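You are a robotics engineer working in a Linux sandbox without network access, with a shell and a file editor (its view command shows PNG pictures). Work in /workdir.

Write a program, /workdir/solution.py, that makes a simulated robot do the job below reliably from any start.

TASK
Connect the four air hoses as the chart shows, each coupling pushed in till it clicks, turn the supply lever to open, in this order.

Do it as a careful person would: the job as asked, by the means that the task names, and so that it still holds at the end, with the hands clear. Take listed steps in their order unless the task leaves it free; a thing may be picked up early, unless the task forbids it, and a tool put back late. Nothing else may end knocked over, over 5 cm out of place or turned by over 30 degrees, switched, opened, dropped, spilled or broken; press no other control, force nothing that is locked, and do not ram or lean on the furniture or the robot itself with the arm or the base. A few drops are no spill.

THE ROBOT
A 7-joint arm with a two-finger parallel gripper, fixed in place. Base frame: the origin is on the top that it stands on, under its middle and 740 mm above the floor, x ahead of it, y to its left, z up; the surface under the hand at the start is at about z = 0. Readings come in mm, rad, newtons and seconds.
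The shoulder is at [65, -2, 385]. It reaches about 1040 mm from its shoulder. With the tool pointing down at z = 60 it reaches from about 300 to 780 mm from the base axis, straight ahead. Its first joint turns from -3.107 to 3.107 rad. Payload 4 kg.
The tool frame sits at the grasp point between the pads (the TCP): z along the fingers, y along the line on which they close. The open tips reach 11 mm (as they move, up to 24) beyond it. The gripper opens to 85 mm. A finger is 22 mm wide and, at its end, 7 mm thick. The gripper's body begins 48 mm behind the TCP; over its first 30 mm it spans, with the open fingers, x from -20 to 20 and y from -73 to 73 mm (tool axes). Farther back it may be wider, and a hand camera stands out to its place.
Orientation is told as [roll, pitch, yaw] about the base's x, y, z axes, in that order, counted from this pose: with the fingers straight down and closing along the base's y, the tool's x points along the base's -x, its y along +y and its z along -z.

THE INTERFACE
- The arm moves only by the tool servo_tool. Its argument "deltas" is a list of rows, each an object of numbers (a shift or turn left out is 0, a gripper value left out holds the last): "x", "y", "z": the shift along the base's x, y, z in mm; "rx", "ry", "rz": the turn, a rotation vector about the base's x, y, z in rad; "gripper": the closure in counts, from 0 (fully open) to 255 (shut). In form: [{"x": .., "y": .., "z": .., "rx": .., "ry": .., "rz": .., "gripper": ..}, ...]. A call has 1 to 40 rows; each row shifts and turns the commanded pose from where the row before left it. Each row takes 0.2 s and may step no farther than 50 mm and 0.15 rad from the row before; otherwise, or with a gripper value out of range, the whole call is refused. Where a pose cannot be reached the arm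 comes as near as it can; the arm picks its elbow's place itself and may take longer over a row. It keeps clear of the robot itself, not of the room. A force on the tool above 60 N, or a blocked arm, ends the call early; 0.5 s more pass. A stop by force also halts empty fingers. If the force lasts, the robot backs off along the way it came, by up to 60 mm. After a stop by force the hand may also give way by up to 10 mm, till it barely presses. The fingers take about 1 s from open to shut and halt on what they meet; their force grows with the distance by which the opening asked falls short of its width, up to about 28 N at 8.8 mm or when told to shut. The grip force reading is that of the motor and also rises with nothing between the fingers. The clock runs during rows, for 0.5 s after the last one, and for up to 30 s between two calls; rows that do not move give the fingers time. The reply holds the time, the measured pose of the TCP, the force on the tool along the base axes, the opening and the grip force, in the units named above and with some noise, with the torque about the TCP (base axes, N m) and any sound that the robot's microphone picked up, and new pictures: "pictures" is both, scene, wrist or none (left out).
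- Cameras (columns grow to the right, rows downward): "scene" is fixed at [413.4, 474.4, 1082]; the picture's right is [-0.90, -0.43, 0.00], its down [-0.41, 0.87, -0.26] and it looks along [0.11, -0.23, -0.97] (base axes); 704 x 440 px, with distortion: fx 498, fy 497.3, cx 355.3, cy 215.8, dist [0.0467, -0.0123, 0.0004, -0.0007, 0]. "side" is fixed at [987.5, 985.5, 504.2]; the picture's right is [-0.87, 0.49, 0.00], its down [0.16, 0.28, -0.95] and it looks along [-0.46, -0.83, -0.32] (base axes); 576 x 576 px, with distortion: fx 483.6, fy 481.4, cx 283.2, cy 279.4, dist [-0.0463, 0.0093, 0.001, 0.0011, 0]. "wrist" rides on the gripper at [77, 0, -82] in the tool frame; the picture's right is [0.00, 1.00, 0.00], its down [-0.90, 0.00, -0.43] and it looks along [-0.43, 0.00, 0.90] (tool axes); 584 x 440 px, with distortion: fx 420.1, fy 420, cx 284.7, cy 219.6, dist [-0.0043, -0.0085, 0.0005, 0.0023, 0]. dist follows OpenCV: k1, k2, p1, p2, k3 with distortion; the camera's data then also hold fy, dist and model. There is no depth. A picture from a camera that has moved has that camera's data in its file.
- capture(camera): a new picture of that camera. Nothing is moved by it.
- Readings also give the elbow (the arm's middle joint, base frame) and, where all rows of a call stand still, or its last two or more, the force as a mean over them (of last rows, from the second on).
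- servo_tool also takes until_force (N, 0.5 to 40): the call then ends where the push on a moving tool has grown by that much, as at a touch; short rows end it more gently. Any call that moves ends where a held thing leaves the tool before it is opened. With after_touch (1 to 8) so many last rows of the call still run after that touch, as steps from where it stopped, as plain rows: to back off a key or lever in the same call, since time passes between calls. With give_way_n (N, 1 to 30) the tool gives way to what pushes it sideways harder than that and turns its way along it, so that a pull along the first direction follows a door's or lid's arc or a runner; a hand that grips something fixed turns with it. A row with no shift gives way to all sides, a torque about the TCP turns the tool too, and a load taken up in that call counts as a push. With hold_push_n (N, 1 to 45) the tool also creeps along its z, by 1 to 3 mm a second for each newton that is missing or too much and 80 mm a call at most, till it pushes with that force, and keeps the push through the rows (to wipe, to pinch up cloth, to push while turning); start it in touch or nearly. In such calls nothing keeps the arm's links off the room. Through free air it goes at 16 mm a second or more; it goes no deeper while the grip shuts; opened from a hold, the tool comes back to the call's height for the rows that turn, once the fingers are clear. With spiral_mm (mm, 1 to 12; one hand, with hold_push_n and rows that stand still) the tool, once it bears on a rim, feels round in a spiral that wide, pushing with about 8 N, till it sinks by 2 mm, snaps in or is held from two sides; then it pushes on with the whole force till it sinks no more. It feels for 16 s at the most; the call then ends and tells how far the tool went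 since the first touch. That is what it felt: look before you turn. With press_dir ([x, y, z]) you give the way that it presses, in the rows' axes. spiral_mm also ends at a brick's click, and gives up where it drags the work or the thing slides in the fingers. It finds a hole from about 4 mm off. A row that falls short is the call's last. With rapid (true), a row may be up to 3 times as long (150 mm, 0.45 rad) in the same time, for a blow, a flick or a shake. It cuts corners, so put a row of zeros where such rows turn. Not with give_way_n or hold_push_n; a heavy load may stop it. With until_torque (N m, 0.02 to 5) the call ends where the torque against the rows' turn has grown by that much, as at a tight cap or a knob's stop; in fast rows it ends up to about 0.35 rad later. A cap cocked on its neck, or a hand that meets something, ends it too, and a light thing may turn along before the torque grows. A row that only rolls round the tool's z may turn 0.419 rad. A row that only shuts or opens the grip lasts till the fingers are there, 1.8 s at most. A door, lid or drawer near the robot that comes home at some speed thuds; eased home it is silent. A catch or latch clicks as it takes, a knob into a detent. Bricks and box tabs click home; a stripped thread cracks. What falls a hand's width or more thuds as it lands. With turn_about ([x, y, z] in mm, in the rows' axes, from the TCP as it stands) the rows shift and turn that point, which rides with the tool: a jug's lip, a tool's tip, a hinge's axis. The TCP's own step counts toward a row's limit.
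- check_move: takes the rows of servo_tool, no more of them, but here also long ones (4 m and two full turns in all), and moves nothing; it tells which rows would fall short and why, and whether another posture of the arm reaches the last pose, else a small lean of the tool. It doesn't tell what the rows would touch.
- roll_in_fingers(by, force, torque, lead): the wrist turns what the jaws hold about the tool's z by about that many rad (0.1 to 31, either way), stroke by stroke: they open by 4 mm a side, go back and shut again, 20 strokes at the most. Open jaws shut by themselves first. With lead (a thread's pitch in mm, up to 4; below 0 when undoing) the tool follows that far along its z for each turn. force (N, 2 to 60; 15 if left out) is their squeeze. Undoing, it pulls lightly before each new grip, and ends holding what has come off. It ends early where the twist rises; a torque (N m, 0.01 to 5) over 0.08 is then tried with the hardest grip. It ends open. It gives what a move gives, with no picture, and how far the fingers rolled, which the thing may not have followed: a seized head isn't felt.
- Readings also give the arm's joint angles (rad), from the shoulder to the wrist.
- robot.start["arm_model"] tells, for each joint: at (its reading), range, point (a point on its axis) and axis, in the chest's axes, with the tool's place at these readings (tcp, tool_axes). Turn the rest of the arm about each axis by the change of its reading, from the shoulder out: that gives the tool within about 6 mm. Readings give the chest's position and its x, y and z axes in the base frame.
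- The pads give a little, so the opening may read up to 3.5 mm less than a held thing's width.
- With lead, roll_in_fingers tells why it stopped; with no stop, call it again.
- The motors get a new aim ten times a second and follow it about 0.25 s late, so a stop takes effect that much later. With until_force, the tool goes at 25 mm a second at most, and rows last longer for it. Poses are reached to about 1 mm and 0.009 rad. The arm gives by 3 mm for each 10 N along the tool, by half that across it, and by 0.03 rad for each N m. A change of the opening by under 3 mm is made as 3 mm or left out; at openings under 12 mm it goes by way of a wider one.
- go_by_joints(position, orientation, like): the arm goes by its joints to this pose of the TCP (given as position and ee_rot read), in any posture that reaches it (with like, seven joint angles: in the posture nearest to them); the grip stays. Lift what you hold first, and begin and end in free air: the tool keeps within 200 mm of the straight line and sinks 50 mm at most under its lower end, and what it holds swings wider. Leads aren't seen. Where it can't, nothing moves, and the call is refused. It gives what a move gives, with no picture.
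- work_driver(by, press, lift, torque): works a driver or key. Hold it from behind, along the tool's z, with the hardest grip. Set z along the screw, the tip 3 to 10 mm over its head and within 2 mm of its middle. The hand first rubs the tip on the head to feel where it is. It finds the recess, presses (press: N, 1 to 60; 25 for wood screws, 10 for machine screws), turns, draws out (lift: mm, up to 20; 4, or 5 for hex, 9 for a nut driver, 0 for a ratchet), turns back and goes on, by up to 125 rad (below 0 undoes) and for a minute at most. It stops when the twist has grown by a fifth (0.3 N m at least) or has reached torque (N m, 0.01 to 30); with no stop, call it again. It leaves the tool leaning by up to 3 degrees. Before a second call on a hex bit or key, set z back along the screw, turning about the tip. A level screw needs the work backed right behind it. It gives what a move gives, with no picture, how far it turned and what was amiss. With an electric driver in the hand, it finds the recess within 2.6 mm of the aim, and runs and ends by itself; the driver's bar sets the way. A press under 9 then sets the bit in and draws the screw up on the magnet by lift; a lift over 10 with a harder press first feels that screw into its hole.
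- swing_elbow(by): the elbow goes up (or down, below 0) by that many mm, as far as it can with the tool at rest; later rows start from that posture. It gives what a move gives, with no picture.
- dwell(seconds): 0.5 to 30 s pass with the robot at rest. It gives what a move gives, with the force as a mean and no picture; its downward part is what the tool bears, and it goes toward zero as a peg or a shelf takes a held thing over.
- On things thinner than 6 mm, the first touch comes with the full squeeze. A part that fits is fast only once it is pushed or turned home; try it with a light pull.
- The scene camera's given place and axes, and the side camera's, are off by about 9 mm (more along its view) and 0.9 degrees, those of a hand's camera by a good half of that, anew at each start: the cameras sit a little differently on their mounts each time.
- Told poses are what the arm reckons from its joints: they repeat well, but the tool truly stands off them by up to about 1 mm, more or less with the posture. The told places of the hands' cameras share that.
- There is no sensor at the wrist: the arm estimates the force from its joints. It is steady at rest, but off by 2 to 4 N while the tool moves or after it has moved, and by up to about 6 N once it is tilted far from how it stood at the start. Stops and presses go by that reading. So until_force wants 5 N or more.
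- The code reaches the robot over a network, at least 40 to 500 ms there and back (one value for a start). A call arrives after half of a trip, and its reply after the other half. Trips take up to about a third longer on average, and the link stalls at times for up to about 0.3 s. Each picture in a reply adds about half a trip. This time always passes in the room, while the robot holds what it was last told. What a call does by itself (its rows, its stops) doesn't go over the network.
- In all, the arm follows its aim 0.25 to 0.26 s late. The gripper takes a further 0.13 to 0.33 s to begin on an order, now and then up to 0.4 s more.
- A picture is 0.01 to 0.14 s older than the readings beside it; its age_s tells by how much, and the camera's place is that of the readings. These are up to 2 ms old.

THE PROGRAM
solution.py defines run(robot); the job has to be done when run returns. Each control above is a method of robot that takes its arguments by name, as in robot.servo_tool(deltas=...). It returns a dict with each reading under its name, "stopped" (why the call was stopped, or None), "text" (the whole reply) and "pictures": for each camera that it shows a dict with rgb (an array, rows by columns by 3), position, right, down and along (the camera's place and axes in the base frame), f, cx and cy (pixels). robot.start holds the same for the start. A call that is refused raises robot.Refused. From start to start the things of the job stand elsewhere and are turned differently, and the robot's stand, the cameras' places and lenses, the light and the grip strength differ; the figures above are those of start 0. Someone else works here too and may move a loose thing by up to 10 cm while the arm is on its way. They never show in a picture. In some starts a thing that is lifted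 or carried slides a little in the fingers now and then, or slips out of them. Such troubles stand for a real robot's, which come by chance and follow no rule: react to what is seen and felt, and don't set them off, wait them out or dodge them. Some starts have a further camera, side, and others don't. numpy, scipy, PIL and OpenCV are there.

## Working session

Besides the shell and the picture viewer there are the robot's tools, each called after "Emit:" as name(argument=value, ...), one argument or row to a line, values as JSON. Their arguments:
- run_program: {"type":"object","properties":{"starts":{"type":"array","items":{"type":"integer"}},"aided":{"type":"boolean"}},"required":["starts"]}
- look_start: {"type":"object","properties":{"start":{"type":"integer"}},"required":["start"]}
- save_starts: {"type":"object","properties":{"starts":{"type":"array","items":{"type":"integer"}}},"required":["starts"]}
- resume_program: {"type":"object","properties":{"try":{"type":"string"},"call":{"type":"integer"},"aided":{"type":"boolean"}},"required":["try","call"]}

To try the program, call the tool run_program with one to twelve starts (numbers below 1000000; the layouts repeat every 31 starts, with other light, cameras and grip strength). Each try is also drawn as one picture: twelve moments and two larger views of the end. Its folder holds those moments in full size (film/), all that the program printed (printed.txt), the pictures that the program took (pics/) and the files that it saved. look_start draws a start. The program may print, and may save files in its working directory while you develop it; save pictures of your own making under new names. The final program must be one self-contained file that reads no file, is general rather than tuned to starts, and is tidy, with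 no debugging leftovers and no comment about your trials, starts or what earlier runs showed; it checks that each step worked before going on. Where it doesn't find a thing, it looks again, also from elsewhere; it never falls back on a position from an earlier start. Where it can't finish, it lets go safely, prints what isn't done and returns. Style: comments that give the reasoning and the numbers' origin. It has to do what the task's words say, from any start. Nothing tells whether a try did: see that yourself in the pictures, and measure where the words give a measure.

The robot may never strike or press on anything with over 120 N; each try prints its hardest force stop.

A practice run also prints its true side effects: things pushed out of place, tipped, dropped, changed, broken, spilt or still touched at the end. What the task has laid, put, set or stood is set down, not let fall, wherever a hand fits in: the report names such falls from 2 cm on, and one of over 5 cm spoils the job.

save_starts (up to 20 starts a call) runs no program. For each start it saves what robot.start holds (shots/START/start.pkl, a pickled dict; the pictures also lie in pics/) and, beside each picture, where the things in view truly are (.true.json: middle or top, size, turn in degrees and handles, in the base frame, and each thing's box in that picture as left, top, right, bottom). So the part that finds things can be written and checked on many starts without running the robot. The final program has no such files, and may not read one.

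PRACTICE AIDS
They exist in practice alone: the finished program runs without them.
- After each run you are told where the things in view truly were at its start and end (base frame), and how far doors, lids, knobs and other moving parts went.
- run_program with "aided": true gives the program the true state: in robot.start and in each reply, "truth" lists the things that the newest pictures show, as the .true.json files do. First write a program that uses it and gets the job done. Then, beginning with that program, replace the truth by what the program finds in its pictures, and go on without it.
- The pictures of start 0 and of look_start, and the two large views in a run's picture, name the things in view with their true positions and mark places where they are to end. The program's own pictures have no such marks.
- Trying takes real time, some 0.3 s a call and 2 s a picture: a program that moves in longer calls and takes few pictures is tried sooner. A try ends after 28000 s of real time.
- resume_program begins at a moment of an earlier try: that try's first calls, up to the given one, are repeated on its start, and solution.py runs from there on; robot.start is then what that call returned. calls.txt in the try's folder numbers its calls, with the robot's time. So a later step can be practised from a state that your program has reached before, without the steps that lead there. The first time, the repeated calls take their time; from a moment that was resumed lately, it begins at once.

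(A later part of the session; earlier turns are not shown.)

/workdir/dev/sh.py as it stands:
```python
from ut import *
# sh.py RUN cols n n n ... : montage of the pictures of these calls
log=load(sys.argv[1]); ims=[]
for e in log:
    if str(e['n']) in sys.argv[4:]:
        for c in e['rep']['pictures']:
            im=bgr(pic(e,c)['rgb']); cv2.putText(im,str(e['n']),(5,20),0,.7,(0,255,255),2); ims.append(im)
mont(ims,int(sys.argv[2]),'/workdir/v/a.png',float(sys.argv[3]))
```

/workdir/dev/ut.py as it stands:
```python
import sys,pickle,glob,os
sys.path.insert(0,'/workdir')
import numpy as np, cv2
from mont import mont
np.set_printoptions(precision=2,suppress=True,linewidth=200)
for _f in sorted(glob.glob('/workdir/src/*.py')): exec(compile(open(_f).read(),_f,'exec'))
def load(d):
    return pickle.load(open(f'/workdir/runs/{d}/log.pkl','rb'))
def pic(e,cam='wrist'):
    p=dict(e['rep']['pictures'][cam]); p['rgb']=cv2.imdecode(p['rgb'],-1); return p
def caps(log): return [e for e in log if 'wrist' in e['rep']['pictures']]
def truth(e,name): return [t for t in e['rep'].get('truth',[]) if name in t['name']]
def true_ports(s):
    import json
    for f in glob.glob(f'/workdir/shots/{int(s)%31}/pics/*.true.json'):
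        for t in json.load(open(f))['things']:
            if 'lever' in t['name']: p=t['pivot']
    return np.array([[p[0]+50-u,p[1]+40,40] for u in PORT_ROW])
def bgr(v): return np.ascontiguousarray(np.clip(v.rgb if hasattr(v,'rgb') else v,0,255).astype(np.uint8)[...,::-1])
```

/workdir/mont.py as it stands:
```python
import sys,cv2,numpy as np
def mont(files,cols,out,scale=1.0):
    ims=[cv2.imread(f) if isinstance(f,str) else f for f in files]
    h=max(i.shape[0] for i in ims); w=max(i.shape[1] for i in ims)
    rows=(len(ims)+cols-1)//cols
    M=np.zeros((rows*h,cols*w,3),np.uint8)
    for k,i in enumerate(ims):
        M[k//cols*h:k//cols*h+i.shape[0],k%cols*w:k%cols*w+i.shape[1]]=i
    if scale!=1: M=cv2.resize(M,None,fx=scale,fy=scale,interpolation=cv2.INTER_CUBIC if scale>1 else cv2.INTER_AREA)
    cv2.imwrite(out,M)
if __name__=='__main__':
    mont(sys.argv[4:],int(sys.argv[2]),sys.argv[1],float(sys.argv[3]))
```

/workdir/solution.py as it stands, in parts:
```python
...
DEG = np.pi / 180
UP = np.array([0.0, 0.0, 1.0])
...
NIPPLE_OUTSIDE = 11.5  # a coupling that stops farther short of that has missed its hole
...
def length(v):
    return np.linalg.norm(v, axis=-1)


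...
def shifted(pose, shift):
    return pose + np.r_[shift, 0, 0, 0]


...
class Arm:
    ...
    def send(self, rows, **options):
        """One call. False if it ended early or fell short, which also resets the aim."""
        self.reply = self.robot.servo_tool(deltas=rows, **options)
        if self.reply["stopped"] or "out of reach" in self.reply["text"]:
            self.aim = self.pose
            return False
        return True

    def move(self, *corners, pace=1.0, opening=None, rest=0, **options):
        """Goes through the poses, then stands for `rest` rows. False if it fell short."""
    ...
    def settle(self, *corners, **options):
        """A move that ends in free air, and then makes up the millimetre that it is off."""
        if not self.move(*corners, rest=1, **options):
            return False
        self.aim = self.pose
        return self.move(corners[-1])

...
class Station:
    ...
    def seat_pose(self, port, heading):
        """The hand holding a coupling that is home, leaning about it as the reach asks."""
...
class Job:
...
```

```bash
cd /workdir && cat dev/e3.py; cat runs/006_start0/printed.txt | cut -c1-600; cat runs/006_start0/calls.txt | cut -c1-200 | tail; cat dev/pu.py; cd dev; python pu.py 020 | cut -c1-220
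```

```text
def run(robot):
    a=A(robot)
    def tr(r,n='black hose coupling'): print('   ',[(t['centre'],t['yaw'],t['tilt']) for t in truth(r,n)])
    a.move([635,169,25.5],down(0,0),show=True,still=2)
    a.grip(255,show=True)
    a.move([635,169,60])
    a.move([670,160,59],down(-90,0),step=25)
    a.move([672.5,140,60.5],show=True,still=2); tr(a.shot())
    a.call([{'x':0.}]*5,show=True,hold_push_n=25,spiral_mm=6,press_dir=[0,-1,0]); tr(a.shot())
    a.call([{'x':0.}]*5,show=True)
    a.call([{'x':0.}]*10,show=True,hold_push_n=35,press_dir=[0,-1,0]); tr(a.shot())
    for i in range(8):
        a.call([{'y':2.5},{'x':0},{'x':0}],show=True)
    tr(a.shot())
    a.save()
12.0 [634.7, 168.7, 25.9] [0.0, -0.002, 3.14] F [3.0, 0.6, 1.6] T [0.04, 0.43, 0.22] w 31.5 0.1  
13.4 [634.7, 168.7, 25.9] [0.0, -0.002, 3.14] F [2.6, -0.1, 1.5] T [0.08, 0.41, 0.2] w 14.7 27.2  
18.7 [672.1, 138.9, 60.5] [0.003, -0.002, 1.571] F [0.7, 1.1, -0.1] T [0.08, 0.3, 0.21] w 14.7 28.0  
    [([672.0, 133.0, 41.0], -180.0, 90), ([316.0, 186.0, 7.0], -77.0, 90)]
26.1 [669.0, 126.0, 60.7] [-0.009, -0.113, 1.598] F [1.1, 1.0, 0.6] T [0.1, 0.41, 0.34] w 14.7 27.5 stopped in row 5: it sank and bears again, or is held from two sides; the commanded pose is now the measured one {'the tool went since the first touch': [-2.8, -11.7, 0.3], 'stopped in row 5': 'it sank and bears again, or is held from two sides; the commanded pose is now the measured one'}
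    [([669.0, 124.0, 41.0], 175.0, 86), ([317.0, 186.0, 7.0], -77.0, 90)]
28.0 [668.9, 126.1, 60.7] [-0.009, -0.112, 1.6] F [1.4, -0.1, 0.5] T [0.06, 0.42, 0.37] w 14.7 28.0  
30.7 [668.7, 126.3, 61.0] [-0.009, -0.126, 1.613] F [4.1, 35.6, -2.0] T [-0.88, 0.75, -0.21] w 14.7 28.1  
    [([669.0, 124.0, 41.0], 175.0, 86), ([317.0, 186.0, 7.0], -77.0, 90)]
32.4 [668.7, 126.4, 61.1] [-0.011, -0.131, 1.613] F [3.9, 32.7, -3.7] T [-0.22, 0.29, 0.22] w 14.7 27.5  
33.6 [668.7, 126.4, 61.1] [-0.009, -0.133, 1.611] F [3.8, 30.4, -2.2] T [-0.21, 0.64, 0.3] w 14.7 27.6  
34.9 [668.6, 126.4, 61.1] [-0.009, -0.133, 1.611] F [3.3, 27.4, -2.9] T [0.08, 0.34, 0.39] w 14.7 27.9  
36.2 [668.6, 126.4, 61.1] [-0.009, -0.134, 1.611] F [3.3, 24.8, -2.0] T [-0.29, 0.33, 0.12] w 14.7 27.9  
37.5 [668.7, 126.4, 61.1] [-0.009, -0.134, 1.611] F [3.1, 22.5, -1.6] T [-0.28, 0.52, 0.16] w 14.7 28.2  
38.7 [668.7, 126.4, 61.1] [-0.009, -0.134, 1.611] F [2.9, 19.3, -1.6] T [0.14, 0.47, 0.49] w 14.7 27.7  
40.0 [668.7, 126.4, 61.1] [-0.009, -0.134, 1.609] F [3.2, 16.3, -1.5] T [0.11, 0.44, 0.47] w 14.7 27.7  
41.3 [668.7, 126.4, 61.1] [-0.009, -0.134, 1.609] F [2.6, 13.8, -1.0] T [0.15, 0.46, 0.47] w 14.7 27.7  
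    [([669.0, 125.0, 42.0], 174.0, 85), ([317.0, 186.0, 7.0], -77.0, 90)]
16 30.9 s capture
17 32.4 s servo_tool
18 33.6 s servo_tool
19 34.9 s servo_tool
20 36.2 s servo_tool
21 37.5 s servo_tool
22 38.7 s servo_tool
23 40.0 s servo_tool
24 41.3 s servo_tool
25 41.5 s capture
import sys,re,glob
for d in sorted(glob.glob(f'/workdir/runs/{sys.argv[1]}_start'+(sys.argv[2] if len(sys.argv)>2 else '*'))):
    print(d[-8:]); cur=[]; plan=''
    for l in open(d+'/notes.txt').read().splitlines()+['0 0 x']:
        if ' push ' in l:
            a,b=[list(map(float,x.split())) for x in re.findall(r'\[([^\]]*)\]',l)[:2]]
            cur.append((l.split()[0],a,b,l.split()[-2:]))
        else:
            if cur: print(' ',cur[0][0],plan,' '.join(f'{a[1]:.1f}/{b[1]:.0f}' for _,a,b,_ in cur),'xz',cur[-1][1][0],cur[-1][1][2],*cur[-1][3]); cur=[]
            if 'PLAN' in l: plan=l.split('->')[1]
_start14
  164  ('black', 0) 9.6/8 7.1/10 6.5/14 6.3/17 6.0/20 3.8/23 3.6/27 3.3/30 2.6/31 xz 0.1 2.0 11.3 None
  179  ('black', 0) 7.2/6 7.2/10 7.1/13 6.4/15 5.5/18 0.5/18 xz 0.2 1.3 11.3 snap
  209  ('black', 4) 7.2/8 6.0/13 5.6/18 3.8/20 3.1/25 2.6/29 -1.5/28 xz 0.2 -0.8 11.3 snap
  241  ('yellow', 5) 13.0/18 xz -0.4 0.6 11.7 None
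  248  ('yellow', 5) 6.7/8 6.6/13 6.3/19 4.7/23 2.9/26 -1.2/25 xz 0.2 -1.0 11.7 snap
  288  ('yellow', 7) 7.4/9 6.4/14 5.1/19 1.1/20 xz 0.4 0.3 11.7 snap
  321  ('blue', 1) 9.0/8 6.0/11 5.5/13 4.6/17 4.1/20 -1.0/19 xz -0.6 0.4 11.7 snap
  358  ('blue', 2) 13.4/13 13.0/19 xz -0.8 0.4 11.7 None
  366  ('blue', 2) 6.8/8 6.8/12 5.6/16 4.3/19 3.1/22 -1.5/22 xz 0.5 -1.2 11.7 snap
  398  ('red', 3) 8.0/9 7.1/12 6.4/17 1.3/16 xz -0.1 0.1 11.7 snap
  436  ('red', 6) 6.5/10 5.6/14 4.4/19 -1.0/16 xz 0.7 -0.0 11.7 snap
_start15
  123  ('black', 0) 7.5/6 4.4/8 3.7/11 3.3/14 3.0/17 2.6/20 2.3/24 1.8/27 1.6/31 xz 0.7 1.2 11.2 None
  138  ('black', 0) 7.1/4 7.0/8 6.6/12 6.1/16 5.5/18 1.6/20 xz 0.7 -0.2 11.2 snap
  174  ('black', 4) 5.4/6 4.8/10 3.6/14 2.7/18 -1.2/19 xz 0.9 0.4 11.2 snap
  207  ('red', 6) 5.6/7 4.5/11 3.5/17 -0.8/15 xz 1.2 -0.1 11.5 snap
  240  ('red', 3) 7.1/8 6.0/13 5.2/17 0.9/16 xz 0.6 0.4 11.5 snap
  279  ('yellow', 7) 8.4/15 7.9/23 5.2/25 2.3/28 -1.7/28 xz 0.9 -1.2 11.5 snap
  312  ('yellow', 5) 13.6/19 xz 0.1 1.1 11.2 None
  319  ('yellow', 5) 7.3/9 6.4/14 5.4/21 0.6/17 xz 0.6 -1.8 11.2 snap
  356  ('blue', 2) 5.3/7 4.5/12 4.1/14 3.6/18 3.2/23 -1.5/22 xz 0.4 0.7 11.2 snap
  391  ('blue', 1) 7.7/8 5.0/9 4.4/12 4.1/15 3.8/19 3.4/22 -2.1/22 xz 0.5 0.8 11.5 snap
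_start16
  145  ('blue', 1) 14.9/17 xz 0.1 0.5 11.6 None
  152  ('blue', 1) 8.3/9 8.1/14 8.1/18 4.9/20 3.2/21 -1.6/21 xz -0.1 -1.0 11.2 snap
  311  ('blue', 2) 13.8/18 xz 0.3 -0.3 11.6 None
  318  ('blue', 2) 7.6/10 7.5/14 6.6/19 4.6/22 3.8/26 -1.1/26 xz 0.2 -1.3 11.2 snap
  459  ('red', 6) 5.5/11 4.2/18 -0.2/18 xz 0.1 -0.1 11.6 snap
  491  ('red', 3) 7.0/9 6.0/14 5.1/17 0.5/18 xz -0.2 0.6 11.6 snap
  524  ('black', 4) 6.8/12 5.3/16 -0.4/13 xz 0.5 -0.0 11.2 snap
  556  ('black', 0) 6.8/7 6.2/11 5.6/15 5.0/20 3.3/20 2.8/23 2.3/30 -1.4/30 xz -0.0 -0.2 11.2 snap
  600  ('yellow', 7) 6.6/14 4.9/20 3.3/26 -1.6/24 xz -0.6 -1.6 11.6 snap
  634  ('yellow', 5) 5.9/12 4.7/16 -0.9/14 xz 0.1 0.2 11.2 snap
_start17
  99  ('blue', 1) 8.2/8 7.7/11 6.8/14 6.4/18 4.7/20 2.6/21 -1.2/22 xz 0.6 -0.3 11.6 snap
  138  ('blue', 2) 7.5/8 6.9/12 6.1/15 5.4/19 0.5/18 xz 0.6 0.1 11.6 snap
  177  ('yellow', 5) 8.7/12 8.4/16 6.5/20 3.6/20 -0.7/21 xz 0.5 -2.2 11.1 snap
  250  ('black', 4) 7.6/10 6.6/14 5.8/17 0.9/16 xz 0.7 0.2 11.1 snap
  308  ('yellow', 7) 7.0/10 5.8/16 0.7/14 xz 1.0 -3.6 11.1 snap
  341  ('black', 0) 9.2/8 6.0/8 5.7/11 4.8/15 4.0/17 -0.6/17 xz 0.7 -0.3 11.6 snap
  375  ('red', 3) 7.8/8 7.1/11 6.2/16 1.2/16 xz 0.4 0.1 11.6 snap
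  410  ('red', 6) 12.8/19 xz 0.2 0.2 11.6 None
  417  ('red', 6) 12.8/19 xz 0.3 -3.3 11.6 None
  424  ('red', 6) 12.8/16 xz 0.3 2.9 11.6 None
  431  ('red', 6) 12.5/20 xz -0.4 -6.7 11.6 None
  463  ('red', 6) 6.6/12 5.3/19 1.0/17 xz 0.7 0.2 11.6 snap
_start19
  118  ('black', 0) 9.0/8 6.0/8 5.4/11 4.8/15 4.3/17 3.8/20 -0.7/21 xz -0.2 0.2 11.2 snap
  151  ('black', 4) 6.8/7 6.1/10 5.3/14 4.8/18 0.5/18 xz -0.0 0.2 11.6 snap
  182  ('red', 6) 6.7/8 5.4/13 4.5/18 0.2/18 xz 0.3 0.1 11.6 snap
  213  ('red', 3) 7.6/6 4.5/8 3.7/12 3.0/15 2.3/18 -1.7/18 xz -0.2 0.3 11.6 snap
  249  ('yellow', 5) 7.6/8 4.9/10 3.7/14 3.1/17 -1.5/17 xz -0.2 0.3 11.6 snap
  286  ('yellow', 7) 5.3/6 4.1/11 3.1/16 -1.3/16 xz 0.6 -0.5 11.6 snap
  318  ('blue', 2) 7.8/7 4.7/8 4.0/12 3.7/16 2.7/19 -1.4/19 xz -0.1 0.0 11.2 snap
  352  ('blue', 1) 12.4/12 12.5/15 xz 0.4 1.7 11.2 None
  360  ('blue', 1) 12.6/11 12.6/15 12.5/18 xz 0.1 -2.1 11.2 None
  369  ('blue', 1) 12.4/10 12.3/13 12.3/18 xz -0.6 4.9 11.2 None
  378  ('blue', 1) 12.5/11 12.4/14 12.4/19 xz 0.3 -6.2 11.2 None
  432  ('blue', 1) 7.5/8 4.5/10 4.1/12 3.2/15 2.9/18 2.5/22 2.1/25 1.6/28 1.3/30 -2.5/32 xz 0.0 -0.2 11.2 snap
_start21
  134  ('yellow', 7) 5.5/10 4.5/15 -0.2/14 xz 0.3 0.2 11.6 snap
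  175  ('yellow', 5) 5.3/6 4.1/12 3.3/16 2.4/19 -1.4/22 xz -0.1 -0.3 11.3 snap
  208  ('black', 4) 5.7/5 4.7/9 3.8/15 -0.6/14 xz 0.0 0.2 11.6 snap
  255  ('black', 0) 8.1/7 4.9/8 4.2/11 3.7/15 3.0/18 -1.6/17 xz -0.2 0.2 11.6 snap
  306  ('blue', 2) 6.9/8 4.2/9 4.1/14 3.8/20 2.9/21 2.6/25 2.2/29 1.5/34 xz -0.1 0.5 11.3 None
  319  ('blue', 2) 6.2/5 6.2/11 5.8/14 4.9/16 0.2/18 xz -0.1 0.5 11.3 snap
  371  ('blue', 1) 8.0/6 5.4/8 4.7/12 3.7/15 3.1/18 -1.3/17 xz -0.1 -0.4 11.6 snap
  407  ('red', 3) 5.2/5 4.2/9 3.4/15 2.6/17 -1.5/18 xz -0.0 -0.5 11.6 snap
  456  ('red', 6) 6.1/8 4.7/15 0.3/12 xz 0.1 0.0 11.6 snap
_start27
  175  ('yellow', 7) 6.7/8 4.5/12 4.2/17 3.9/23 3.5/30 3.2/36 xz 0.8 1.8 11.5 None
  186  ('yellow', 7) 6.3/6 5.3/11 4.3/17 -0.8/14 xz -0.0 0.5 11.5 snap
  259  ('yellow', 5) 7.6/7 4.4/9 3.9/13 2.6/18 -2.1/17 xz 0.1 0.7 11.5 snap
  337  ('red', 6) 6.9/7 6.0/10 5.3/16 2.9/18 -1.8/18 xz -0.3 0.1 11.5 snap
  427  ('red', 3) 7.6/8 4.6/10 3.7/14 2.9/17 1.8/20 -2.4/22 xz -0.8 0.3 11.5 snap
  498  ('blue', 1) 7.0/6 6.3/11 5.9/13 5.6/17 3.1/19 2.2/21 2.0/26 1.5/30 1.3/35 xz -1.0 2.9 11.5 None
  512  ('blue', 1) 7.0/4 7.1/8 6.2/13 5.6/16 4.7/18 -2.0/16 xz -0.4 1.2 11.2 snap
  565  ('blue', 2) 6.8/7 5.7/10 4.7/14 3.8/17 2.3/20 1.9/25 -2.0/25 xz -1.5 0.0 11.2 snap
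  597  ('black', 4) 6.6/7 5.3/10 4.4/15 3.1/17 -1.9/18 xz -0.3 0.3 11.5 snap
  629  ('black', 0) 13.4/11 13.3/14 12.1/18 xz 0.1 4.1 11.2 None
  637  ('black', 0) 5.9/4 4.9/6 4.9/10 4.6/13 4.1/18 4.0/21 3.8/25 3.9/28 3.7/29 xz -1.0 2.1 11.2 None
  652  ('black', 0) 6.5/3 6.6/8 6.5/12 6.3/15 5.9/19 4.5/23 4.0/27 3.9/30 3.7/31 xz -1.2 2.6 11.2 None
  675  ('black', 0) 6.3/3 6.2/8 6.1/12 5.8/16 4.5/19 4.2/22 4.1/27 4.1/30 3.8/35 xz -1.9 3.1 11.2 None
  693  ('black', 0) 6.1/4 6.0/8 6.1/12 5.9/15 4.2/18 3.9/22 3.7/26 3.9/31 3.7/34 xz -1.9 2.9 11.2 None
  760  ('blue', 1) 7.4/7 4.5/8 3.8/10 3.3/14 2.9/16 2.0/20 1.6/25 1.6/29 1.5/33 xz -0.8 1.9 11.2 None
  774  ('blue', 1) 7.6/4 7.5/7 7.2/11 6.7/15 1.7/16 xz -0.3 1.2 11.2 snap
  807  ('black', 0) 9.4/7 9.0/12 8.3/14 7.7/17 6.6/19 6.1/22 5.8/25 5.6/30 xz -1.1 6.1 11.2 None
  821  ('black', 0) 2.9/-1 -0.5/1 -4.5/0 -8.5/-0 xz -0.5 0.2 0.0 None
  830  ('black', 0) 2.2/-0 -1.7/-0 -5.0/1 -8.9/0 xz 0.2 0.4 0.0 None
  890  ('black', 0) 8.3/7 7.8/9 7.3/13 6.8/16 6.4/20 5.9/22 5.8/26 5.2/31 4.9/32 xz -1.5 4.0 11.2 None
  905  ('black', 0) 7.2/3 6.1/7 6.0/12 6.0/15 5.8/18 4.4/22 4.3/25 4.0/29 4.1/30 xz -1.6 2.8 11.2 None
  920  ('black', 0) 7.0/3 6.9/7 6.9/10 6.8/15 5.5/18 4.8/20 4.5/25 4.3/27 4.0/30 xz -1.8 2.5 11.2 None
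  942  ('black', 0) 5.5/4 5.4/8 5.5/12 5.4/17 4.5/20 4.3/23 4.0/28 3.9/32 3.8/35 xz -2.1 2.7 11.2 None
  960  ('black', 0) 6.1/3 6.1/8 6.0/10 5.9/14 4.6/18 4.5/21 4.1/26 3.9/29 3.7/34 xz -2.0 2.8 11.2 None
  1019  ('black', 0) 8.8/7 8.2/10 5.9/11 5.7/16 5.2/18 4.4/21 4.2/24 4.0/28 3.9/30 xz -1.4 2.3 11.5 None
  1034  ('black', 0) 7.0/2 6.9/7 6.9/11 6.6/15 6.0/18 4.3/20 3.9/24 3.9/28 3.8/30 xz -1.7 2.5 11.5 None
  1049  ('black', 0) 7.6/4 7.5/7 6.7/11 6.5/15 5.8/17 3.9/19 3.7/23 3.4/27 3.2/30 xz -1.7 2.9 11.5 None
  1071  ('black', 0) 5.5/3 4.6/8 4.2/11 3.7/15 2.8/18 2.7/23 2.4/27 2.3/30 2.0/34 xz -1.9 1.9 11.5 None
  1089  ('black', 0) 5.3/5 5.1/9 4.3/12 4.0/16 2.5/18 2.3/22 2.0/26 1.7/31 1.6/34 xz -1.5 3.1 11.2 None
  1150  ('black', 0) 8.5/8 6.4/9 6.3/11 6.1/15 5.2/18 4.2/21 3.9/25 3.8/28 3.3/30 xz -1.6 2.8 11.5 None
  1165  ('black', 0) 6.6/2 6.5/7 6.3/11 6.1/14 5.2/17 4.2/20 3.9/24 3.7/28 3.7/30 xz -1.4 2.9 11.5 None
  1180  ('black', 0) 7.2/3 6.7/7 6.6/10 6.2/14 5.1/17 3.7/19 3.5/23 3.2/27 3.1/30 xz -1.6 2.7 11.2 None
  1202  ('black', 0) 4.4/3 3.9/7 3.2/10 2.7/15 2.8/18 2.7/23 2.3/26 1.9/29 1.7/34 xz -1.6 2.5 11.2 None
  1220  ('black', 0) 5.1/3 4.8/8 4.4/11 4.2/16 2.6/18 2.5/23 2.4/26 2.1/31 2.2/34 xz -1.4 3.0 11.2 None
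  1300  ('black', 0) 8.6/7 5.9/9 5.7/13 5.5/16 3.6/18 3.4/22 3.2/24 3.1/28 2.9/30 xz -1.4 2.6 11.5 None
  1315  ('black', 0) 7.5/4 7.1/7 6.9/11 6.7/16 5.8/19 3.0/20 2.8/23 2.6/27 2.6/30 2.4/30 xz -1.0 3.2 11.2 None
  1331  ('black', 0) 7.4/4 7.3/8 6.8/10 6.0/13 5.5/17 2.7/19 1.9/22 1.6/27 -2.3/26 xz -1.3 0.7 11.2 snap
0_start9
  144  ('blue', 2) 5.5/6 4.6/10 3.6/14 2.7/18 -1.9/18 xz 0.2 -0.1 11.6 snap
  228  ('blue', 1) 6.9/7 4.0/8 3.2/11 2.2/15 1.7/19 1.0/22 -2.9/22 xz 0.5 -0.3 11.3 snap
  264  ('red', 6) 5.2/8 4.0/12 2.8/17 -2.1/15 xz 0.6 -0.4 11.6 snap
  300  ('red', 3) 5.6/7 4.8/12 3.9/17 1.7/21 -2.7/20 xz 0.1 -0.5 11.3 snap
  361  ('black', 4) 6.0/10 5.3/14 3.9/18 -0.8/18 xz 0.1 0.3 11.6 snap
  394  ('black', 0) 7.4/6 4.4/6 3.6/10 2.9/13 2.1/17 -3.0/16 xz 0.5 0.4 11.6 snap
  429  ('yellow', 5) 5.1/7 4.1/13 3.1/17 -1.5/17 xz -0.2 0.1 11.6 snap
  565  ('yellow', 7) 4.4/8 3.0/14 -1.9/11 xz 0.9 0.4 11.6 snap
```

```bash
cd /workdir && cat > dev/x1.py <<'E'

class _Done(Exception): pass
def _tr(arm):
    r=_R.capture(camera='wrist'); p=arm.pose
    return [(t['centre'],t['tilt']) for t in r.get('truth',[]) if 'coupling' in t['name'] and length(np.array(t['centre'])-p[:3])<40]
def _push(self, seat, fb):
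    arm, out = self.arm, self.station.out; s=''
    for _ in range(12):
        off = seat - arm.pose
        short, force = -off[:3] @ out, arm.force @ out
        if arm.heard_click or force > (15 if short > NIPPLE_OUTSIDE else 30) or short < -6: break
        off[:3] = fb*(off[:3] + short*out) - 4*out
        if not arm.move(arm.aim + off, pace=0.06, rest=1): s+=' BLOCKED'; break
        e=arm.pose-seat
        s+=f' {e[1]:.1f}/{arm.force[1]:.0f}({e[0]:.1f},{e[2]:.1f})'
    c=arm.heard_click
    print('  push fb',fb,s,'aim',(arm.aim-seat)[:3],'F',arm.force,c)
    depth = (arm.pose - seat)[:3] @ out - 2
    arm.move(shifted(seat,depth*out), pace=0.3)
def _insert(self, seat):
    arm, st = self.arm, self.station; out=st.out
    print('grip force',arm.reply['finger_force'],'seat',seat, _tr(arm))
    for dx,dz in [(0,0),(1,0),(2,0),(3,0),(-1,0),(-2,0),(-3,0),(0,1),(0,2),(0,3),(0,-1),(0,-2),(0,-3)]:
        o=dx*st.left+dz*UP
        arm.settle(shifted(seat,19*out+o),pace=0.5)
        p=arm.pose
        arm.move(shifted(arm.aim,-13*out),pace=0.08)
        print(dx,dz,(p-seat)[[0,2]],(arm.pose-seat)[:3],arm.force[1])
        arm.move(shifted(arm.aim,13*out),pace=0.2)
    print(_tr(arm))
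    for dx,dz in [(0,0),(0,4),(0,-4),(3,0),(-2,3),(0,6)]:
        o=dx*st.left+dz*UP
        arm.settle(shifted(seat,17*out+o),pace=0.5); t=arm.reply['time_s']
        arm.send([{'x':0.}]*5,hold_push_n=8,spiral_mm=7,press_dir=(-out).tolist())
        print('spiral',dx,dz,round(arm.reply['time_s']-t),(arm.pose-seat)[:3],(arm.pose-seat)[3:]/DEG,arm.force,arm.reply['stopped'],_tr(arm))
        arm.aim=arm.pose
        arm.move(shifted(arm.aim,15*out),pace=0.2)
    for port in (0,1,2):
        s2=st.seat_pose(port,seat[3])
        arm.move(shifted(arm.aim,20*out),shifted(s2,40*out))
        for fb in (0,1,1):
            for lower in (0,2.5,-2.5,5):
                arm.settle(shifted(s2,22*out-lower*UP),pace=0.5)
                arm.move(shifted(arm.aim,-16*out),pace=0.08)
                if (arm.pose-s2)[:3]@out<11.5: break
                arm.move(shifted(arm.aim,16*out),pace=0.2)
            print('port',port,lower,_tr(arm))
            _push(self,s2,fb)
            arm.move(shifted(s2,30*out),pace=0.1)
    raise _Done()
Job.insert=_insert
E
cat src/*.py dev/hook.py dev/x1.py > solution.py
```

```text
(no output)
```

Emit:
run_program(
  starts=[14,17,27],
  aided=true,
)

```text
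start 14: the program ran to its end; ended at 574 s after 337 calls; force stops 0; side effects: none; picture: runs/021_start14/film.png
truly, at the start (base frame, mm): blue air hose middle [433.0, 188.0, 3.0]; blue hose coupling middle [631.0, 115.0, 7.0], turned -118.0 degrees; blue hose coupling middle [226.0, 215.0, 7.0], turned -84.0 degrees; black air hose middle [441.0, 120.0, 3.0]; black hose coupling middle [650.0, 83.0, 7.0], turned -100.0 degrees; black hose coupling middle [231.0, 154.0, 7.0], turned -100.0 degrees; red air hose middle [675.0, 234.0, 3.0]; red hose coupling middle [880.0, 177.0, 7.0], turned -105.0 degrees; red hose coupling middle [470.0, 290.0, 7.0], turned -105.0 degrees; yellow air hose middle [550.0, 216.0, 5.0]; yellow hose coupling middle [762.0, 225.0, 7.0], turned 97.0 degrees; yellow hose coupling middle [345.0, 171.0, 7.0], turned -69.0 degrees; supply lever middle [521.0, 20.0, 108.0], turned to 0.0 degrees (shut 0.0, open 90.0)
truly, at the end (base frame, mm): blue air hose middle [220.0, 312.0, 4.0]; blue hose coupling middle [397.0, 389.0, 8.0], turned -49.0 degrees; blue hose coupling middle [119.0, 372.0, 7.0], turned 134.0 degrees; black air hose middle [628.0, 146.0, 4.0]; black hose coupling middle [819.0, 92.0, 10.0], turned 112.0 degrees; black hose coupling middle [492.0, 275.0, 7.0], turned -6.0 degrees; red air hose middle [352.0, 410.0, 44.0]; red hose coupling middle [509.0, 329.0, 7.0], turned 23.0 degrees; red hose coupling middle [265.0, 427.0, 9.0], turned 106.0 degrees; yellow air hose middle [321.0, 390.0, 3.0]; yellow hose coupling middle [495.0, 319.0, 7.0], turned -140.0 degrees; yellow hose coupling middle [133.0, 333.0, 7.0], turned -63.0 degrees; supply lever middle [521.0, 20.0, 108.0], turned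 to 0.0 degrees (shut 0.0, open 90.0); piping chart middle [922.0, -73.0, 133.0], turned -170.0 degrees
truly, parts that move: supply lever turns from 0 (shut) to 90 (open) degrees: 0 at the start, 0 to 0 on the way, 0 at the end
] 7.7
[([769.0, 88.0, 40.0], 98)]
spiral 0 0 18 [ 0.6  2.8 -4.9] [ 0.1 -0.3  0.3] [-2.2  8.  -1.1] None [([770.0, 76.0, 49.0], 138)]
spiral 0 4 6 [-0.2 -5.   0.9] [-0.2  0.5 -0.3] [-0.5  2.1  0.3] stopped in row 5: it sank and bears again, or is held from two sides; the commanded pose is now the measured one [([770.0, 71.0, 58.0], 156)]
spiral 0 -4 7 [  0.2 -10.7  -6.7] [ 0.5 -0.2  0.5] [0.7 1.6 0.6] stopped in row 5: it sank and bears again, or is held from two sides; the commanded pose is now the measured one [([778.0, 67.0, 53.0], 160)]
spiral 3 0 20 [  0.3 -22.7   3.5] [ 0.2 -1.7  0.1] [-2.6  9.5  2.7] None []
spiral -2 3 13 [ -1.8 -22.6   3.7] [0.1 0.2 0.3] [ 0.2  9.3 -0.1] None []
spiral 0 6 20 [  1.5 -24.4   5.8] [0.1 0.9 0.1] [-1.3  8.  -2.1] None []
port 0 0 []
  push fb 0  2.1/2(0.4,0.2) -1.9/1(0.2,-0.3) -5.8/1(-0.1,-0.3) -9.6/1(0.4,-0.5) aim [ -0. -10.   0.] F [-0.1  1.3  0.2] False
port 0 0 []
  push fb 1  1.2/1(-0.2,0.2) -2.4/2(0.4,-0.2) -6.5/2(-0.0,0.2) aim [-0.5 -6.   0.2] F [ 0.6  1.5 -0.1] False
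port 0 0 []
  push fb 1  2.5/2(0.1,0.1) -2.2/2(0.5,0.4) -6.2/1(-0.3,-0.5) aim [-0.1 -6.   0.2] F [0.4 1.1 0.3] False
port 1 0 []
  push fb 0  2.3/1(-0.2,-0.7) -1.9/2(-0.2,0.3) -6.0/1(-0.4,0.1) aim [-0. -6.  0.] F [-0.6  0.8  0.3] False
port 1 0 []
  push fb 1  2.1/2(-0.2,-0.3) -2.2/1(0.6,-0.2) -5.6/1(-0.7,0.4) -10.3/1(0.3,-0.3) aim [  0.4 -10.   -0. ] F [-0.2  0.7  0.2] False
port 1 0 []
  push fb 1  2.2/1(0.5,-0.1) -2.3/0(-0.5,-0.3) -5.4/1(0.2,0.0) -10.0/1(-0.0,0.3) aim [  0.1 -10.    0.6] F [ 0.   1.4 -0.3] False
port 2 0 []
  push fb 0  2.5/1(0.4,-0.3) -1.3/1(-0.2,-0.4) -5.4/0(0.0,-0.8) -9.7/2(0.0,-0.3) aim [ -0. -10.   0.] F [0.6 1.8 0.6] False
port 2 0 []
  push fb 1  1.6/2(-0.3,-0.1) -2.6/2(0.0,0.0) -7.0/2(-0.4,-0.5) aim [ 0.1 -6.  -0.1] F [-0.6  1.8 -0.9] False
port 2 0 []
  push fb 1  2.0/2(0.5,1.1) -1.9/1(-0.3,-0.9) -5.5/2(0.1,-0.3) -10.1/1(-0.2,0.4) aim [ -0.4 -10.    0.1] F [0.4 1.2 0.3] False
Traceback (most recent call last):
  File "solution.py", line 1350, in run
    try: _run(_R)
         ~~~~^^^^
  File "solution.py", line 1321, in run
    job.connect_hoses()
    ~~~~~~~~~~~~~~~~~^^
  File "solution.py", line 1265, in connect_hoses
    self.carry_out(move)
    ~~~~~~~~~~~~~~^^^^^^
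  File "solution.py", line 1216, in carry_out
    if arm.move(*route, pace=0.8) and self.insert(seat):
                                      ~~~~~~~~~~~^^^^^^
  File "solution.py", line 1425, in _insert
    raise _Done()
<run_path>._Done

real 955 cpu 15

start 17: the program ran to its end; ended at 458 s after 308 calls; force stops 0; side effects: hose blue a is still touched; picture: runs/021_start17/film.png
truly, at the start (base frame, mm): blue air hose middle [454.0, 74.0, 3.0]; blue hose coupling middle [662.0, 119.0, 7.0], turned -78.0 degrees; blue hose coupling middle [247.0, 31.0, 7.0], turned -77.0 degrees; black air hose middle [614.0, 40.0, 5.0]; black hose coupling middle [823.0, 56.0, 7.0], turned -97.0 degrees; black hose coupling middle [412.0, -20.0, 7.0], turned -71.0 degrees; red air hose middle [537.0, 187.0, 3.0]; red hose coupling middle [750.0, 193.0, 7.0], turned -89.0 degrees; red hose coupling middle [325.0, 185.0, 7.0], turned -89.0 degrees; yellow air hose middle [551.0, 25.0, 4.0]; yellow hose coupling middle [759.0, -17.0, 7.0], turned 82.0 degrees; yellow hose coupling middle [341.0, 41.0, 7.0], turned -89.0 degrees; supply lever middle [521.0, -80.0, 108.0], turned to 0.0 degrees (shut 0.0, open 90.0)
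truly, at the end (base frame, mm): blue air hose middle [541.0, 146.0, 15.0]; blue hose coupling middle [607.0, 0.0, 41.0], turned 179.0 degrees; blue hose coupling middle [387.0, 118.0, 7.0], turned 137.0 degrees; black air hose middle [392.0, 286.0, 4.0]; black hose coupling middle [556.0, 255.0, 8.0], turned 149.0 degrees; black hose coupling middle [258.0, 432.0, 9.0], turned 53.0 degrees; red air hose middle [537.0, 200.0, 3.0]; red hose coupling middle [749.0, 192.0, 7.0], turned -96.0 degrees; red hose coupling middle [325.0, 184.0, 7.0], turned -84.0 degrees; yellow air hose middle [437.0, 354.0, 5.0]; yellow hose coupling middle [636.0, 409.0, 7.0], turned 116.0 degrees; yellow hose coupling middle [274.0, 403.0, 7.0], turned 13.0 degrees; supply lever middle [521.0, -80.0, 108.0], turned to 0.0 degrees (shut 0.0, open 90.0); piping chart middle [986.0, -177.0, 133.0], turned -173.0 degrees
truly, parts that move: supply lever turns from 0 (shut) to 90 (open) degrees: 0 at the start, 0 to 0 on the way, 0 at the end
it sank and bears again, or is held from two sides; the commanded pose is now the measured one [([730.0, -24.0, 40.0], 89)]
spiral 0 6 18 [-1.1 11.1 12.1] [0.6 0.5 0.4] [ 2.2  7.6 -0.8] None [([729.0, -18.0, 53.0], 90)]
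port 0 0 [([770.0, -20.0, 40.0], 90)]
  push fb 0  7.5/6(0.4,-1.3) 4.3/7(0.4,-1.1) 3.8/11(0.5,-1.1) 3.3/13(0.8,-1.3) 2.4/17(0.3,-0.9) -1.9/17(0.6,-1.2) aim [  0. -18.   0.] F [-1.  16.6 -0.9] True
port 0 0 [([770.0, -20.0, 41.0], 88)]
  push fb 1  7.4/7(-0.1,0.7) 4.5/6(0.1,0.2) 3.7/10(0.7,-0.1) 3.0/15(0.3,-0.0) 2.3/17(0.2,0.3) -1.8/17(0.6,-1.0) aim [ -1.3 -18.   -1.4] F [ 0.7 16.9 -1. ] True
port 0 0 [([770.0, -20.0, 41.0], 89)]
  push fb 1  7.7/7(-0.0,-0.1) 4.5/8(0.3,-0.1) 3.9/12(0.1,-0.3) 3.2/14(0.1,0.1) 2.5/18(0.5,0.2) -1.5/18(0.5,-0.6) aim [ -1.1 -18.    0.6] F [ 0.1 17.8 -2.1] True
port 1 0 [([730.0, -21.0, 41.0], 89)]
  push fb 0  7.3/7(0.3,0.4) 4.5/8(0.5,-0.4) 4.0/12(0.3,-0.1) 3.3/14(0.1,0.0) 2.8/17(0.0,-0.2) -1.5/18(0.5,-0.6) aim [  0. -18.   0.] F [-2.  17.7 -1.9] True
port 1 0 [([730.0, -20.0, 41.0], 89)]
  push fb 1  7.4/7(0.2,-0.3) 4.6/9(-0.1,0.0) 4.1/11(-0.3,-0.1) 3.5/14(0.4,0.3) 2.8/16(0.2,0.0) -1.5/17(0.1,-0.5) aim [ -0.7 -18.    0. ] F [ 0.7 17.4 -1. ] True
port 1 0 [([730.0, -20.0, 41.0], 89)]
  push fb 1  7.7/7(0.0,-0.1) 4.7/8(0.2,-0.3) 4.0/10(0.0,0.2) 3.3/14(0.2,-0.3) 2.6/17(-0.2,0.1) -1.6/17(0.3,-0.5) aim [ -0.2 -18.    0.4] F [ 1.1 16.8 -2.4] True
port 2 0 [([607.0, -20.0, 41.0], 88)]
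  push fb 0  7.5/8(-0.0,-0.1) 4.9/8(-0.0,-0.2) 4.0/12(0.2,0.2) 3.2/17(0.2,0.3) -1.1/16(0.6,-0.4) aim [  0. -14.   0.] F [ 1.9 16.1 -2.2] True
port 2 0 [([607.0, -21.0, 41.0], 88)]
  push fb 1  7.3/8(0.1,0.0) 4.4/10(0.3,0.1) 3.8/14(0.4,0.1) 3.0/16(0.5,0.0) -1.2/16(0.5,-1.0) aim [ -1.5 -14.   -0.7] F [ 0.6 15.9 -0.7] True
port 2 0 [([607.0, -21.0, 41.0], 89)]
  push fb 1  7.2/9(0.2,0.0) 4.6/9(0.4,0.1) 3.8/13(0.2,0.5) 3.2/16(0.3,0.3) -1.2/17(0.4,-0.2) aim [ -1.3 -14.   -0.8] F [ 1.3 17.3 -0.2] True
Traceback (most recent call last):
  File "solution.py", line 1350, in run
    try: _run(_R)
         ~~~~^^^^
  File "solution.py", line 1321, in run
    job.connect_hoses()
    ~~~~~~~~~~~~~~~~~^^
  File "solution.py", line 1265, in connect_hoses
    self.carry_out(move)
    ~~~~~~~~~~~~~~^^^^^^
  File "solution.py", line 1216, in carry_out
    if arm.move(*route, pace=0.8) and self.insert(seat):
                                      ~~~~~~~~~~~^^^^^^
  File "solution.py", line 1425, in _insert
    raise _Done()
<run_path>._Done

real 999 cpu 11

start 27: the program ran to its end; ended at 468 s after 307 calls; force stops 0; side effects: hose yellow a is still touched; picture: runs/021_start27/film.png
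truly, at the start (base frame, mm): blue air hose middle [420.0, 332.0, 3.0]; blue hose coupling middle [633.0, 330.0, 7.0], turned -91.0 degrees; blue hose coupling middle [208.0, 338.0, 7.0], turned -91.0 degrees; black air hose middle [411.0, 183.0, 3.0]; black hose coupling middle [621.0, 166.0, 7.0], turned -94.0 degrees; black hose coupling middle [204.0, 158.0, 7.0], turned -71.0 degrees; red air hose middle [582.0, 370.0, 3.0]; red hose coupling middle [794.0, 381.0, 7.0], turned -88.0 degrees; red hose coupling middle [370.0, 364.0, 7.0], turned -88.0 degrees; yellow air hose middle [600.0, 213.0, 5.0]; yellow hose coupling middle [807.0, 261.0, 7.0], turned -77.0 degrees; yellow hose coupling middle [393.0, 168.0, 7.0], turned -86.0 degrees; supply lever middle [471.0, 120.0, 108.0], turned to 0.0 degrees (shut 0.0, open 90.0)
truly, at the end (base frame, mm): blue air hose middle [272.0, 393.0, 3.0]; blue hose coupling middle [481.0, 416.0, 8.0], turned 101.0 degrees; blue hose coupling middle [83.0, 313.0, 7.0], turned 140.0 degrees; black air hose middle [314.0, 408.0, 7.0]; black hose coupling middle [428.0, 496.0, 7.0], turned -166.0 degrees; black hose coupling middle [125.0, 461.0, 7.0], turned 65.0 degrees; red air hose middle [582.0, 370.0, 3.0]; red hose coupling middle [794.0, 381.0, 7.0], turned -88.0 degrees; red hose coupling middle [370.0, 364.0, 7.0], turned -88.0 degrees; yellow air hose middle [449.0, 358.0, 20.0]; yellow hose coupling middle [557.0, 202.0, 39.0], turned 0.0 degrees; yellow hose coupling middle [398.0, 498.0, 7.0], turned -45.0 degrees; supply lever middle [471.0, 120.0, 108.0], turned to 0.0 degrees (shut 0.0, open 90.0); piping chart middle [907.0, 24.0, 133.0], turned -170.0 degrees
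truly, parts that move: supply lever turns from 0 (shut) to 90 (open) degrees: 0 at the start, 0 to 0 on the way, 0 at the end
o sides; the commanded pose is now the measured one [([280.0, 175.0, 41.0], 88)]
spiral 0 6 17 [ 0.1 10.7 12.3] [ 0.2 -0.7 -0.6] [ 3.5  6.5 -1.3] None [([281.0, 182.0, 52.0], 90)]
port 0 0 [([720.0, 180.0, 40.0], 90)]
  push fb 0  7.1/7(-1.0,-0.3) 3.9/9(-0.4,-0.5) 3.2/11(-0.9,0.0) 2.6/14(-1.1,0.0) 2.0/18(-1.2,0.4) -2.1/17(-0.9,0.0) aim [ -0. -18.   0.] F [ 0.7 17.3 -2.4] True
port 0 0 [([720.0, 180.0, 40.0], 91)]
  push fb 1  7.1/6(-0.9,-0.1) 4.0/8(-0.6,-0.1) 3.4/12(-0.9,-0.5) 2.8/14(-0.7,0.0) 2.1/18(-0.5,0.1) -2.3/16(-0.3,-0.2) aim [  4.1 -18.    1. ] F [-3.6 16.2 -2.6] True
port 0 0 [([720.0, 180.0, 40.0], 90)]
  push fb 1  7.2/7(-0.7,-0.1) 4.0/7(-0.9,-0.3) 3.6/10(-0.5,-0.3) 2.7/14(-0.5,-0.2) 2.1/16(-0.4,0.2) -2.3/16(-0.4,-0.3) aim [  3.6 -18.    0.8] F [-4.  16.2 -1. ] True
port 1 0 [([680.0, 180.0, 40.0], 90)]
  push fb 0  6.9/7(-0.3,-0.5) 3.8/8(-0.2,-0.3) 3.3/12(-0.4,0.2) 2.6/15(-0.8,0.3) 1.7/18(-0.9,0.5) -2.2/18(-0.5,-0.0) aim [ -0. -18.   0.] F [ 2.2 17.5 -3. ] True
port 1 0 [([680.0, 180.0, 40.0], 90)]
  push fb 1  6.9/6(-0.5,0.2) 4.0/7(-0.5,-0.2) 3.3/11(-0.7,0.2) 2.5/14(-1.1,-0.0) 1.7/18(0.0,0.3) -2.1/17(-0.4,0.2) aim [  2.8 -18.   -0.5] F [-0.9 17.2 -3.1] True
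port 1 0 [([680.0, 180.0, 40.0], 90)]
  push fb 1  7.1/4(-0.2,0.2) 3.9/7(-0.3,0.3) 3.4/10(-0.2,0.2) 2.5/13(-0.6,0.5) 1.9/17(-0.7,0.1) -2.3/16(-0.1,-0.1) aim [  2.4 -18.   -1.3] F [-1.1 15.6 -1.4] True
port 2 0 [([557.0, 180.0, 40.0], 90)]
  push fb 0  6.9/7(-1.3,-0.2) 3.9/9(-1.2,-0.1) 2.8/12(-0.9,-0.1) 2.4/16(-1.2,0.2) -1.9/16(-1.0,-0.1) aim [ -0. -14.   0.] F [ 0.2 16.4 -3.5] True
port 2 0 [([557.0, 180.0, 40.0], 90)]
  push fb 1  7.1/7(-0.9,-0.1) 4.0/8(-0.6,-0.4) 3.1/11(-0.7,0.1) 2.4/15(-0.8,0.3) -2.1/16(-1.0,-0.4) aim [  4.  -14.    0.1] F [-5.6 16.3 -1.5] True
port 2 0 [([557.0, 180.0, 40.0], 90)]
  push fb 1  7.1/6(-1.0,0.1) 4.1/6(-0.7,-0.2) 3.2/11(-1.0,0.0) 2.4/15(-1.0,0.0) -2.0/15(-0.7,-0.4) aim [  4.5 -14.   -0.1] F [-4.3 15.2 -0.1] True
Traceback (most recent call last):
  File "solution.py", line 1350, in run
    try: _run(_R)
         ~~~~^^^^
  File "solution.py", line 1321, in run
    job.connect_hoses()
    ~~~~~~~~~~~~~~~~~^^
  File "solution.py", line 1265, in connect_hoses
    self.carry_out(move)
    ~~~~~~~~~~~~~~^^^^^^
  File "solution.py", line 1216, in carry_out
    if arm.move(*route, pace=0.8) and self.insert(seat):
                                      ~~~~~~~~~~~^^^^^^
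  File "solution.py", line 1425, in _insert
    raise _Done()
<run_path>._Done

real 1127 cpu 10
```

```bash
cd /workdir && for s in 14 17 27; do head -21 runs/021_start$s/printed.txt | sed 's/stopped in row 5: //; s/; the commanded pose is now the measured one//' | cut -c1-200; done
```

```text
grip force 40.1 seat [769.7  95.1  58.5  -1.6   0.    0. ] [([770.0, 103.0, 58.0], 98)]
0 0 [0.5 0.7] [-0.4 13.7  0.4] 8.4
1 0 [ 1.2 -0. ] [ 0.7 13.7  0.9] 8.2
2 0 [2.  0.1] [ 1.9 13.5  0.1] 9.5
3 0 [3.1 0.4] [ 3.2 13.6  0.6] 10.0
-1 0 [-0.9 -0.3] [-1.  13.7  0.9] 7.7
-2 0 [-2.1 -1.4] [-1.7 13.5  0.1] 8.1
-3 0 [-2.6  0.6] [-3.2 13.7  1.2] 7.7
0 1 [0.8 1.2] [ 0.9 13.4  1.7] 7.8
0 2 [-0.4  1.9] [-0.7 13.5  2.1] 9.7
0 3 [-0.4  2.5] [-0.1 13.3  3.1] 8.4
0 -1 [-0.5 -1. ] [-0.7 13.4 -1.4] 9.7
0 -2 [-0.  -1.2] [-0.  13.4 -1.1] 8.2
0 -3 [ 0.3 -2.6] [-0.5 13.3 -2.2] 7.7
[([769.0, 88.0, 40.0], 98)]
spiral 0 0 18 [ 0.6  2.8 -4.9] [ 0.1 -0.3  0.3] [-2.2  8.  -1.1] None [([770.0, 76.0, 49.0], 138)]
spiral 0 4 6 [-0.2 -5.   0.9] [-0.2  0.5 -0.3] [-0.5  2.1  0.3] it sank and bears again, or is held from two sides [([770.0, 71.0, 58.0], 156)]
spiral 0 -4 7 [  0.2 -10.7  -6.7] [ 0.5 -0.2  0.5] [0.7 1.6 0.6] it sank and bears again, or is held from two sides [([778.0, 67.0, 53.0], 160)]
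spiral 3 0 20 [  0.3 -22.7   3.5] [ 0.2 -1.7  0.1] [-2.6  9.5  2.7] None []
spiral -2 3 13 [ -1.8 -22.6   3.7] [0.1 0.2 0.3] [ 0.2  9.3 -0.1] None []
spiral 0 6 20 [  1.5 -24.4   5.8] [0.1 0.9 0.1] [-1.3  8.  -2.1] None []
grip force 29.9 seat [728.4  -5.3  58.1  -1.6   0.    0. ] [([729.0, 3.0, 56.0], 90)]
0 0 [-0.3  0.1] [ 0.1 10.7 -0.1] 6.3
1 0 [1.1 0.3] [ 0.7 10.8 -0.1] 6.2
2 0 [1.8 0.5] [ 1.  10.8  0.3] 4.6
3 0 [ 3.2 -0.4] [ 2.1 10.7 -0.5] 6.4
-1 0 [-1.1  0.2] [-1.1 13.6 -0.1] 8.6
-2 0 [-2.2 -0.4] [-2.8 13.8  0.5] 6.5
-3 0 [-3.2 -0.7] [-3.2 13.7 -0.2] 8.0
0 1 [0.7 1.7] [ 0.2 13.8  1.6] 8.4
0 2 [-0.1  2.7] [-0.5 13.7  2.5] 8.1
0 3 [-0.5  2.9] [-0.2 13.9  3.4] 8.6
0 -1 [ 0.  -0.8] [ 0.8 10.3 -0.7] 4.9
0 -2 [-0.3 -2.3] [-0.8 13.7 -2.1] 7.2
0 -3 [ 0.  -3.6] [ 0.6 10.5 -1.8] 5.4
[([730.0, -12.0, 39.0], 92)]
spiral 0 0 10 [-0.1  8.9 -5.2] [0.2 0.3 0.3] [-0.9  2.2  1.1] it sank and bears again, or is held from two sides [([730.0, -21.0, 38.0], 96)]
spiral 0 4 18 [-1.3 11.5 10.9] [0.3 0.3 0.6] [2.9 7.1 1. ] None [([729.0, -18.0, 53.0], 92)]
spiral 0 -4 10 [-0.7  3.5  0.5] [ 1.  -1.   1.6] [ 0.2  1.1 -1.3] it sank and bears again, or is held from two sides [([729.0, -25.0, 41.0], 88)]
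spiral 3 0 6 [ 0.4  4.4 -1.9] [ 0.1 -0.2  0.6] [-0.6  0.9  0.3] it sank and bears again, or is held from two sides [([730.0, -24.0, 40.0], 91)]
spiral -2 3 7 [ 0.5  4.2 -0.4] [0.  0.  1.3] [ 0.3  2.5 -0.2] it sank and bears again, or is held from two sides [([730.0, -24.0, 40.0], 89)]
spiral 0 6 18 [-1.1 11.1 12.1] [0.6 0.5 0.4] [ 2.2  7.6 -0.8] None [([729.0, -18.0, 53.0], 90)]
grip force 36.7 seat [280.6 195.9  58.4   1.6   0.    0. ] [([281.0, 204.0, 58.0], 95)]
0 0 [0.1 0.9] [ 0.9 12.2  1.3] 12.0
1 0 [1.7 0.2] [ 1.6 12.3  1. ] 10.4
2 0 [1.6 0.3] [ 2.1 12.4  0.7] 11.4
3 0 [ 3.  -0.1] [ 3.6 12.4  0.9] 11.3
-1 0 [-0.8 -0.5] [-0.3 12.   0.6] 12.9
-2 0 [-1.8 -0. ] [-1.9 12.1  0.4] 10.4
-3 0 [-3.4 -0.4] [-2.7 12.   0.1] 9.1
0 1 [-0.3  0.7] [ 0.1 12.2  1.6] 11.3
0 2 [-0.7  0.8] [-0.1 12.2  2.1] 10.0
0 3 [-0.2  2.7] [ 0.1 11.9  3.2] 10.0
0 -1 [-0.6 -0.4] [ 0.1 11.8 -0.4] 9.2
0 -2 [ 0.3 -1.7] [-0.   8.7 -2.1] 5.3
0 -3 [-0.1 -2.4] [-0.2  9.  -2.6] 4.0
[([281.0, 190.0, 38.0], 94)]
spiral 0 0 11 [-0.1  4.4 -2.6] [ 0.   0.4 -1.3] [-0.5  0.1 -0.5] it sank and bears again, or is held from two sides [([280.0, 176.0, 39.0], 94)]
spiral 0 4 18 [-0.7 11.3 10.4] [ 0.2 -0.5 -0.3] [ 2.5  6.1 -0.5] None [([280.0, 182.0, 53.0], 98)]
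spiral 0 -4 18 [ 0.7  3.2 -1.1] [-0.7 -2.3 -1.1] [-9.7  8.4 -2.3] None [([281.0, 175.0, 40.0], 92)]
spiral 3 0 6 [-0.1  3.9  0.2] [ 0.   0.3 -1.1] [-0.1  0.3  0.1] it sank and bears again, or is held from two sides [([280.0, 176.0, 40.0], 90)]
spiral -2 3 8 [-0.6  3.   1.2] [ 0.1 -0.5 -2.3] [-1.9  0.4 -0.9] it sank and bears again, or is held from two sides [([280.0, 175.0, 41.0], 88)]
spiral 0 6 17 [ 0.1 10.7 12.3] [ 0.2 -0.7 -0.6] [ 3.5  6.5 -1.3] None [([281.0, 182.0, 52.0], 90)]
```

```bash
cd /workdir/dev && cat > t14.py <<'E'
from ut import *
log=load('020_start27')
for e in caps(log):
    if 'check_plugs' in e['stack']:
        print(e['n'],[(t['centre'],t['yaw'],t['tilt'],t['foot_top_z']) for t in truth(e,'black hose coupling') if t['centre'][0]>700],[(t['centre'],t['foot_top_z']) for t in truth(e,'black air')])
E
python t14.py; python sh.py 020_start27 3 1 670 688 706; ls ../runs/020_start27/film
```

```text
00_0s.png
01_48s.png
02_111s.png
03_187s.png
04_292s.png
05_451s.png
06_688s.png
07_851s.png
08_1047s.png
09_1288s.png
10_1669s.png
11_1968s.pngTraceback (most recent call last):
  File "/workdir/dev/t14.py", line 5, in <module>
    print(e['n'],[(t['centre'],t['yaw'],t['tilt'],t['foot_top_z']) for t in truth(e,'black hose coupling') if t['centre'][0]>700],[(t['centre'],t['foot_top_z']) for t in truth(e,'black air')])
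                                                                                                                                                ~^^^^^^^^^^^^^^
KeyError: 'foot_top_z'
```

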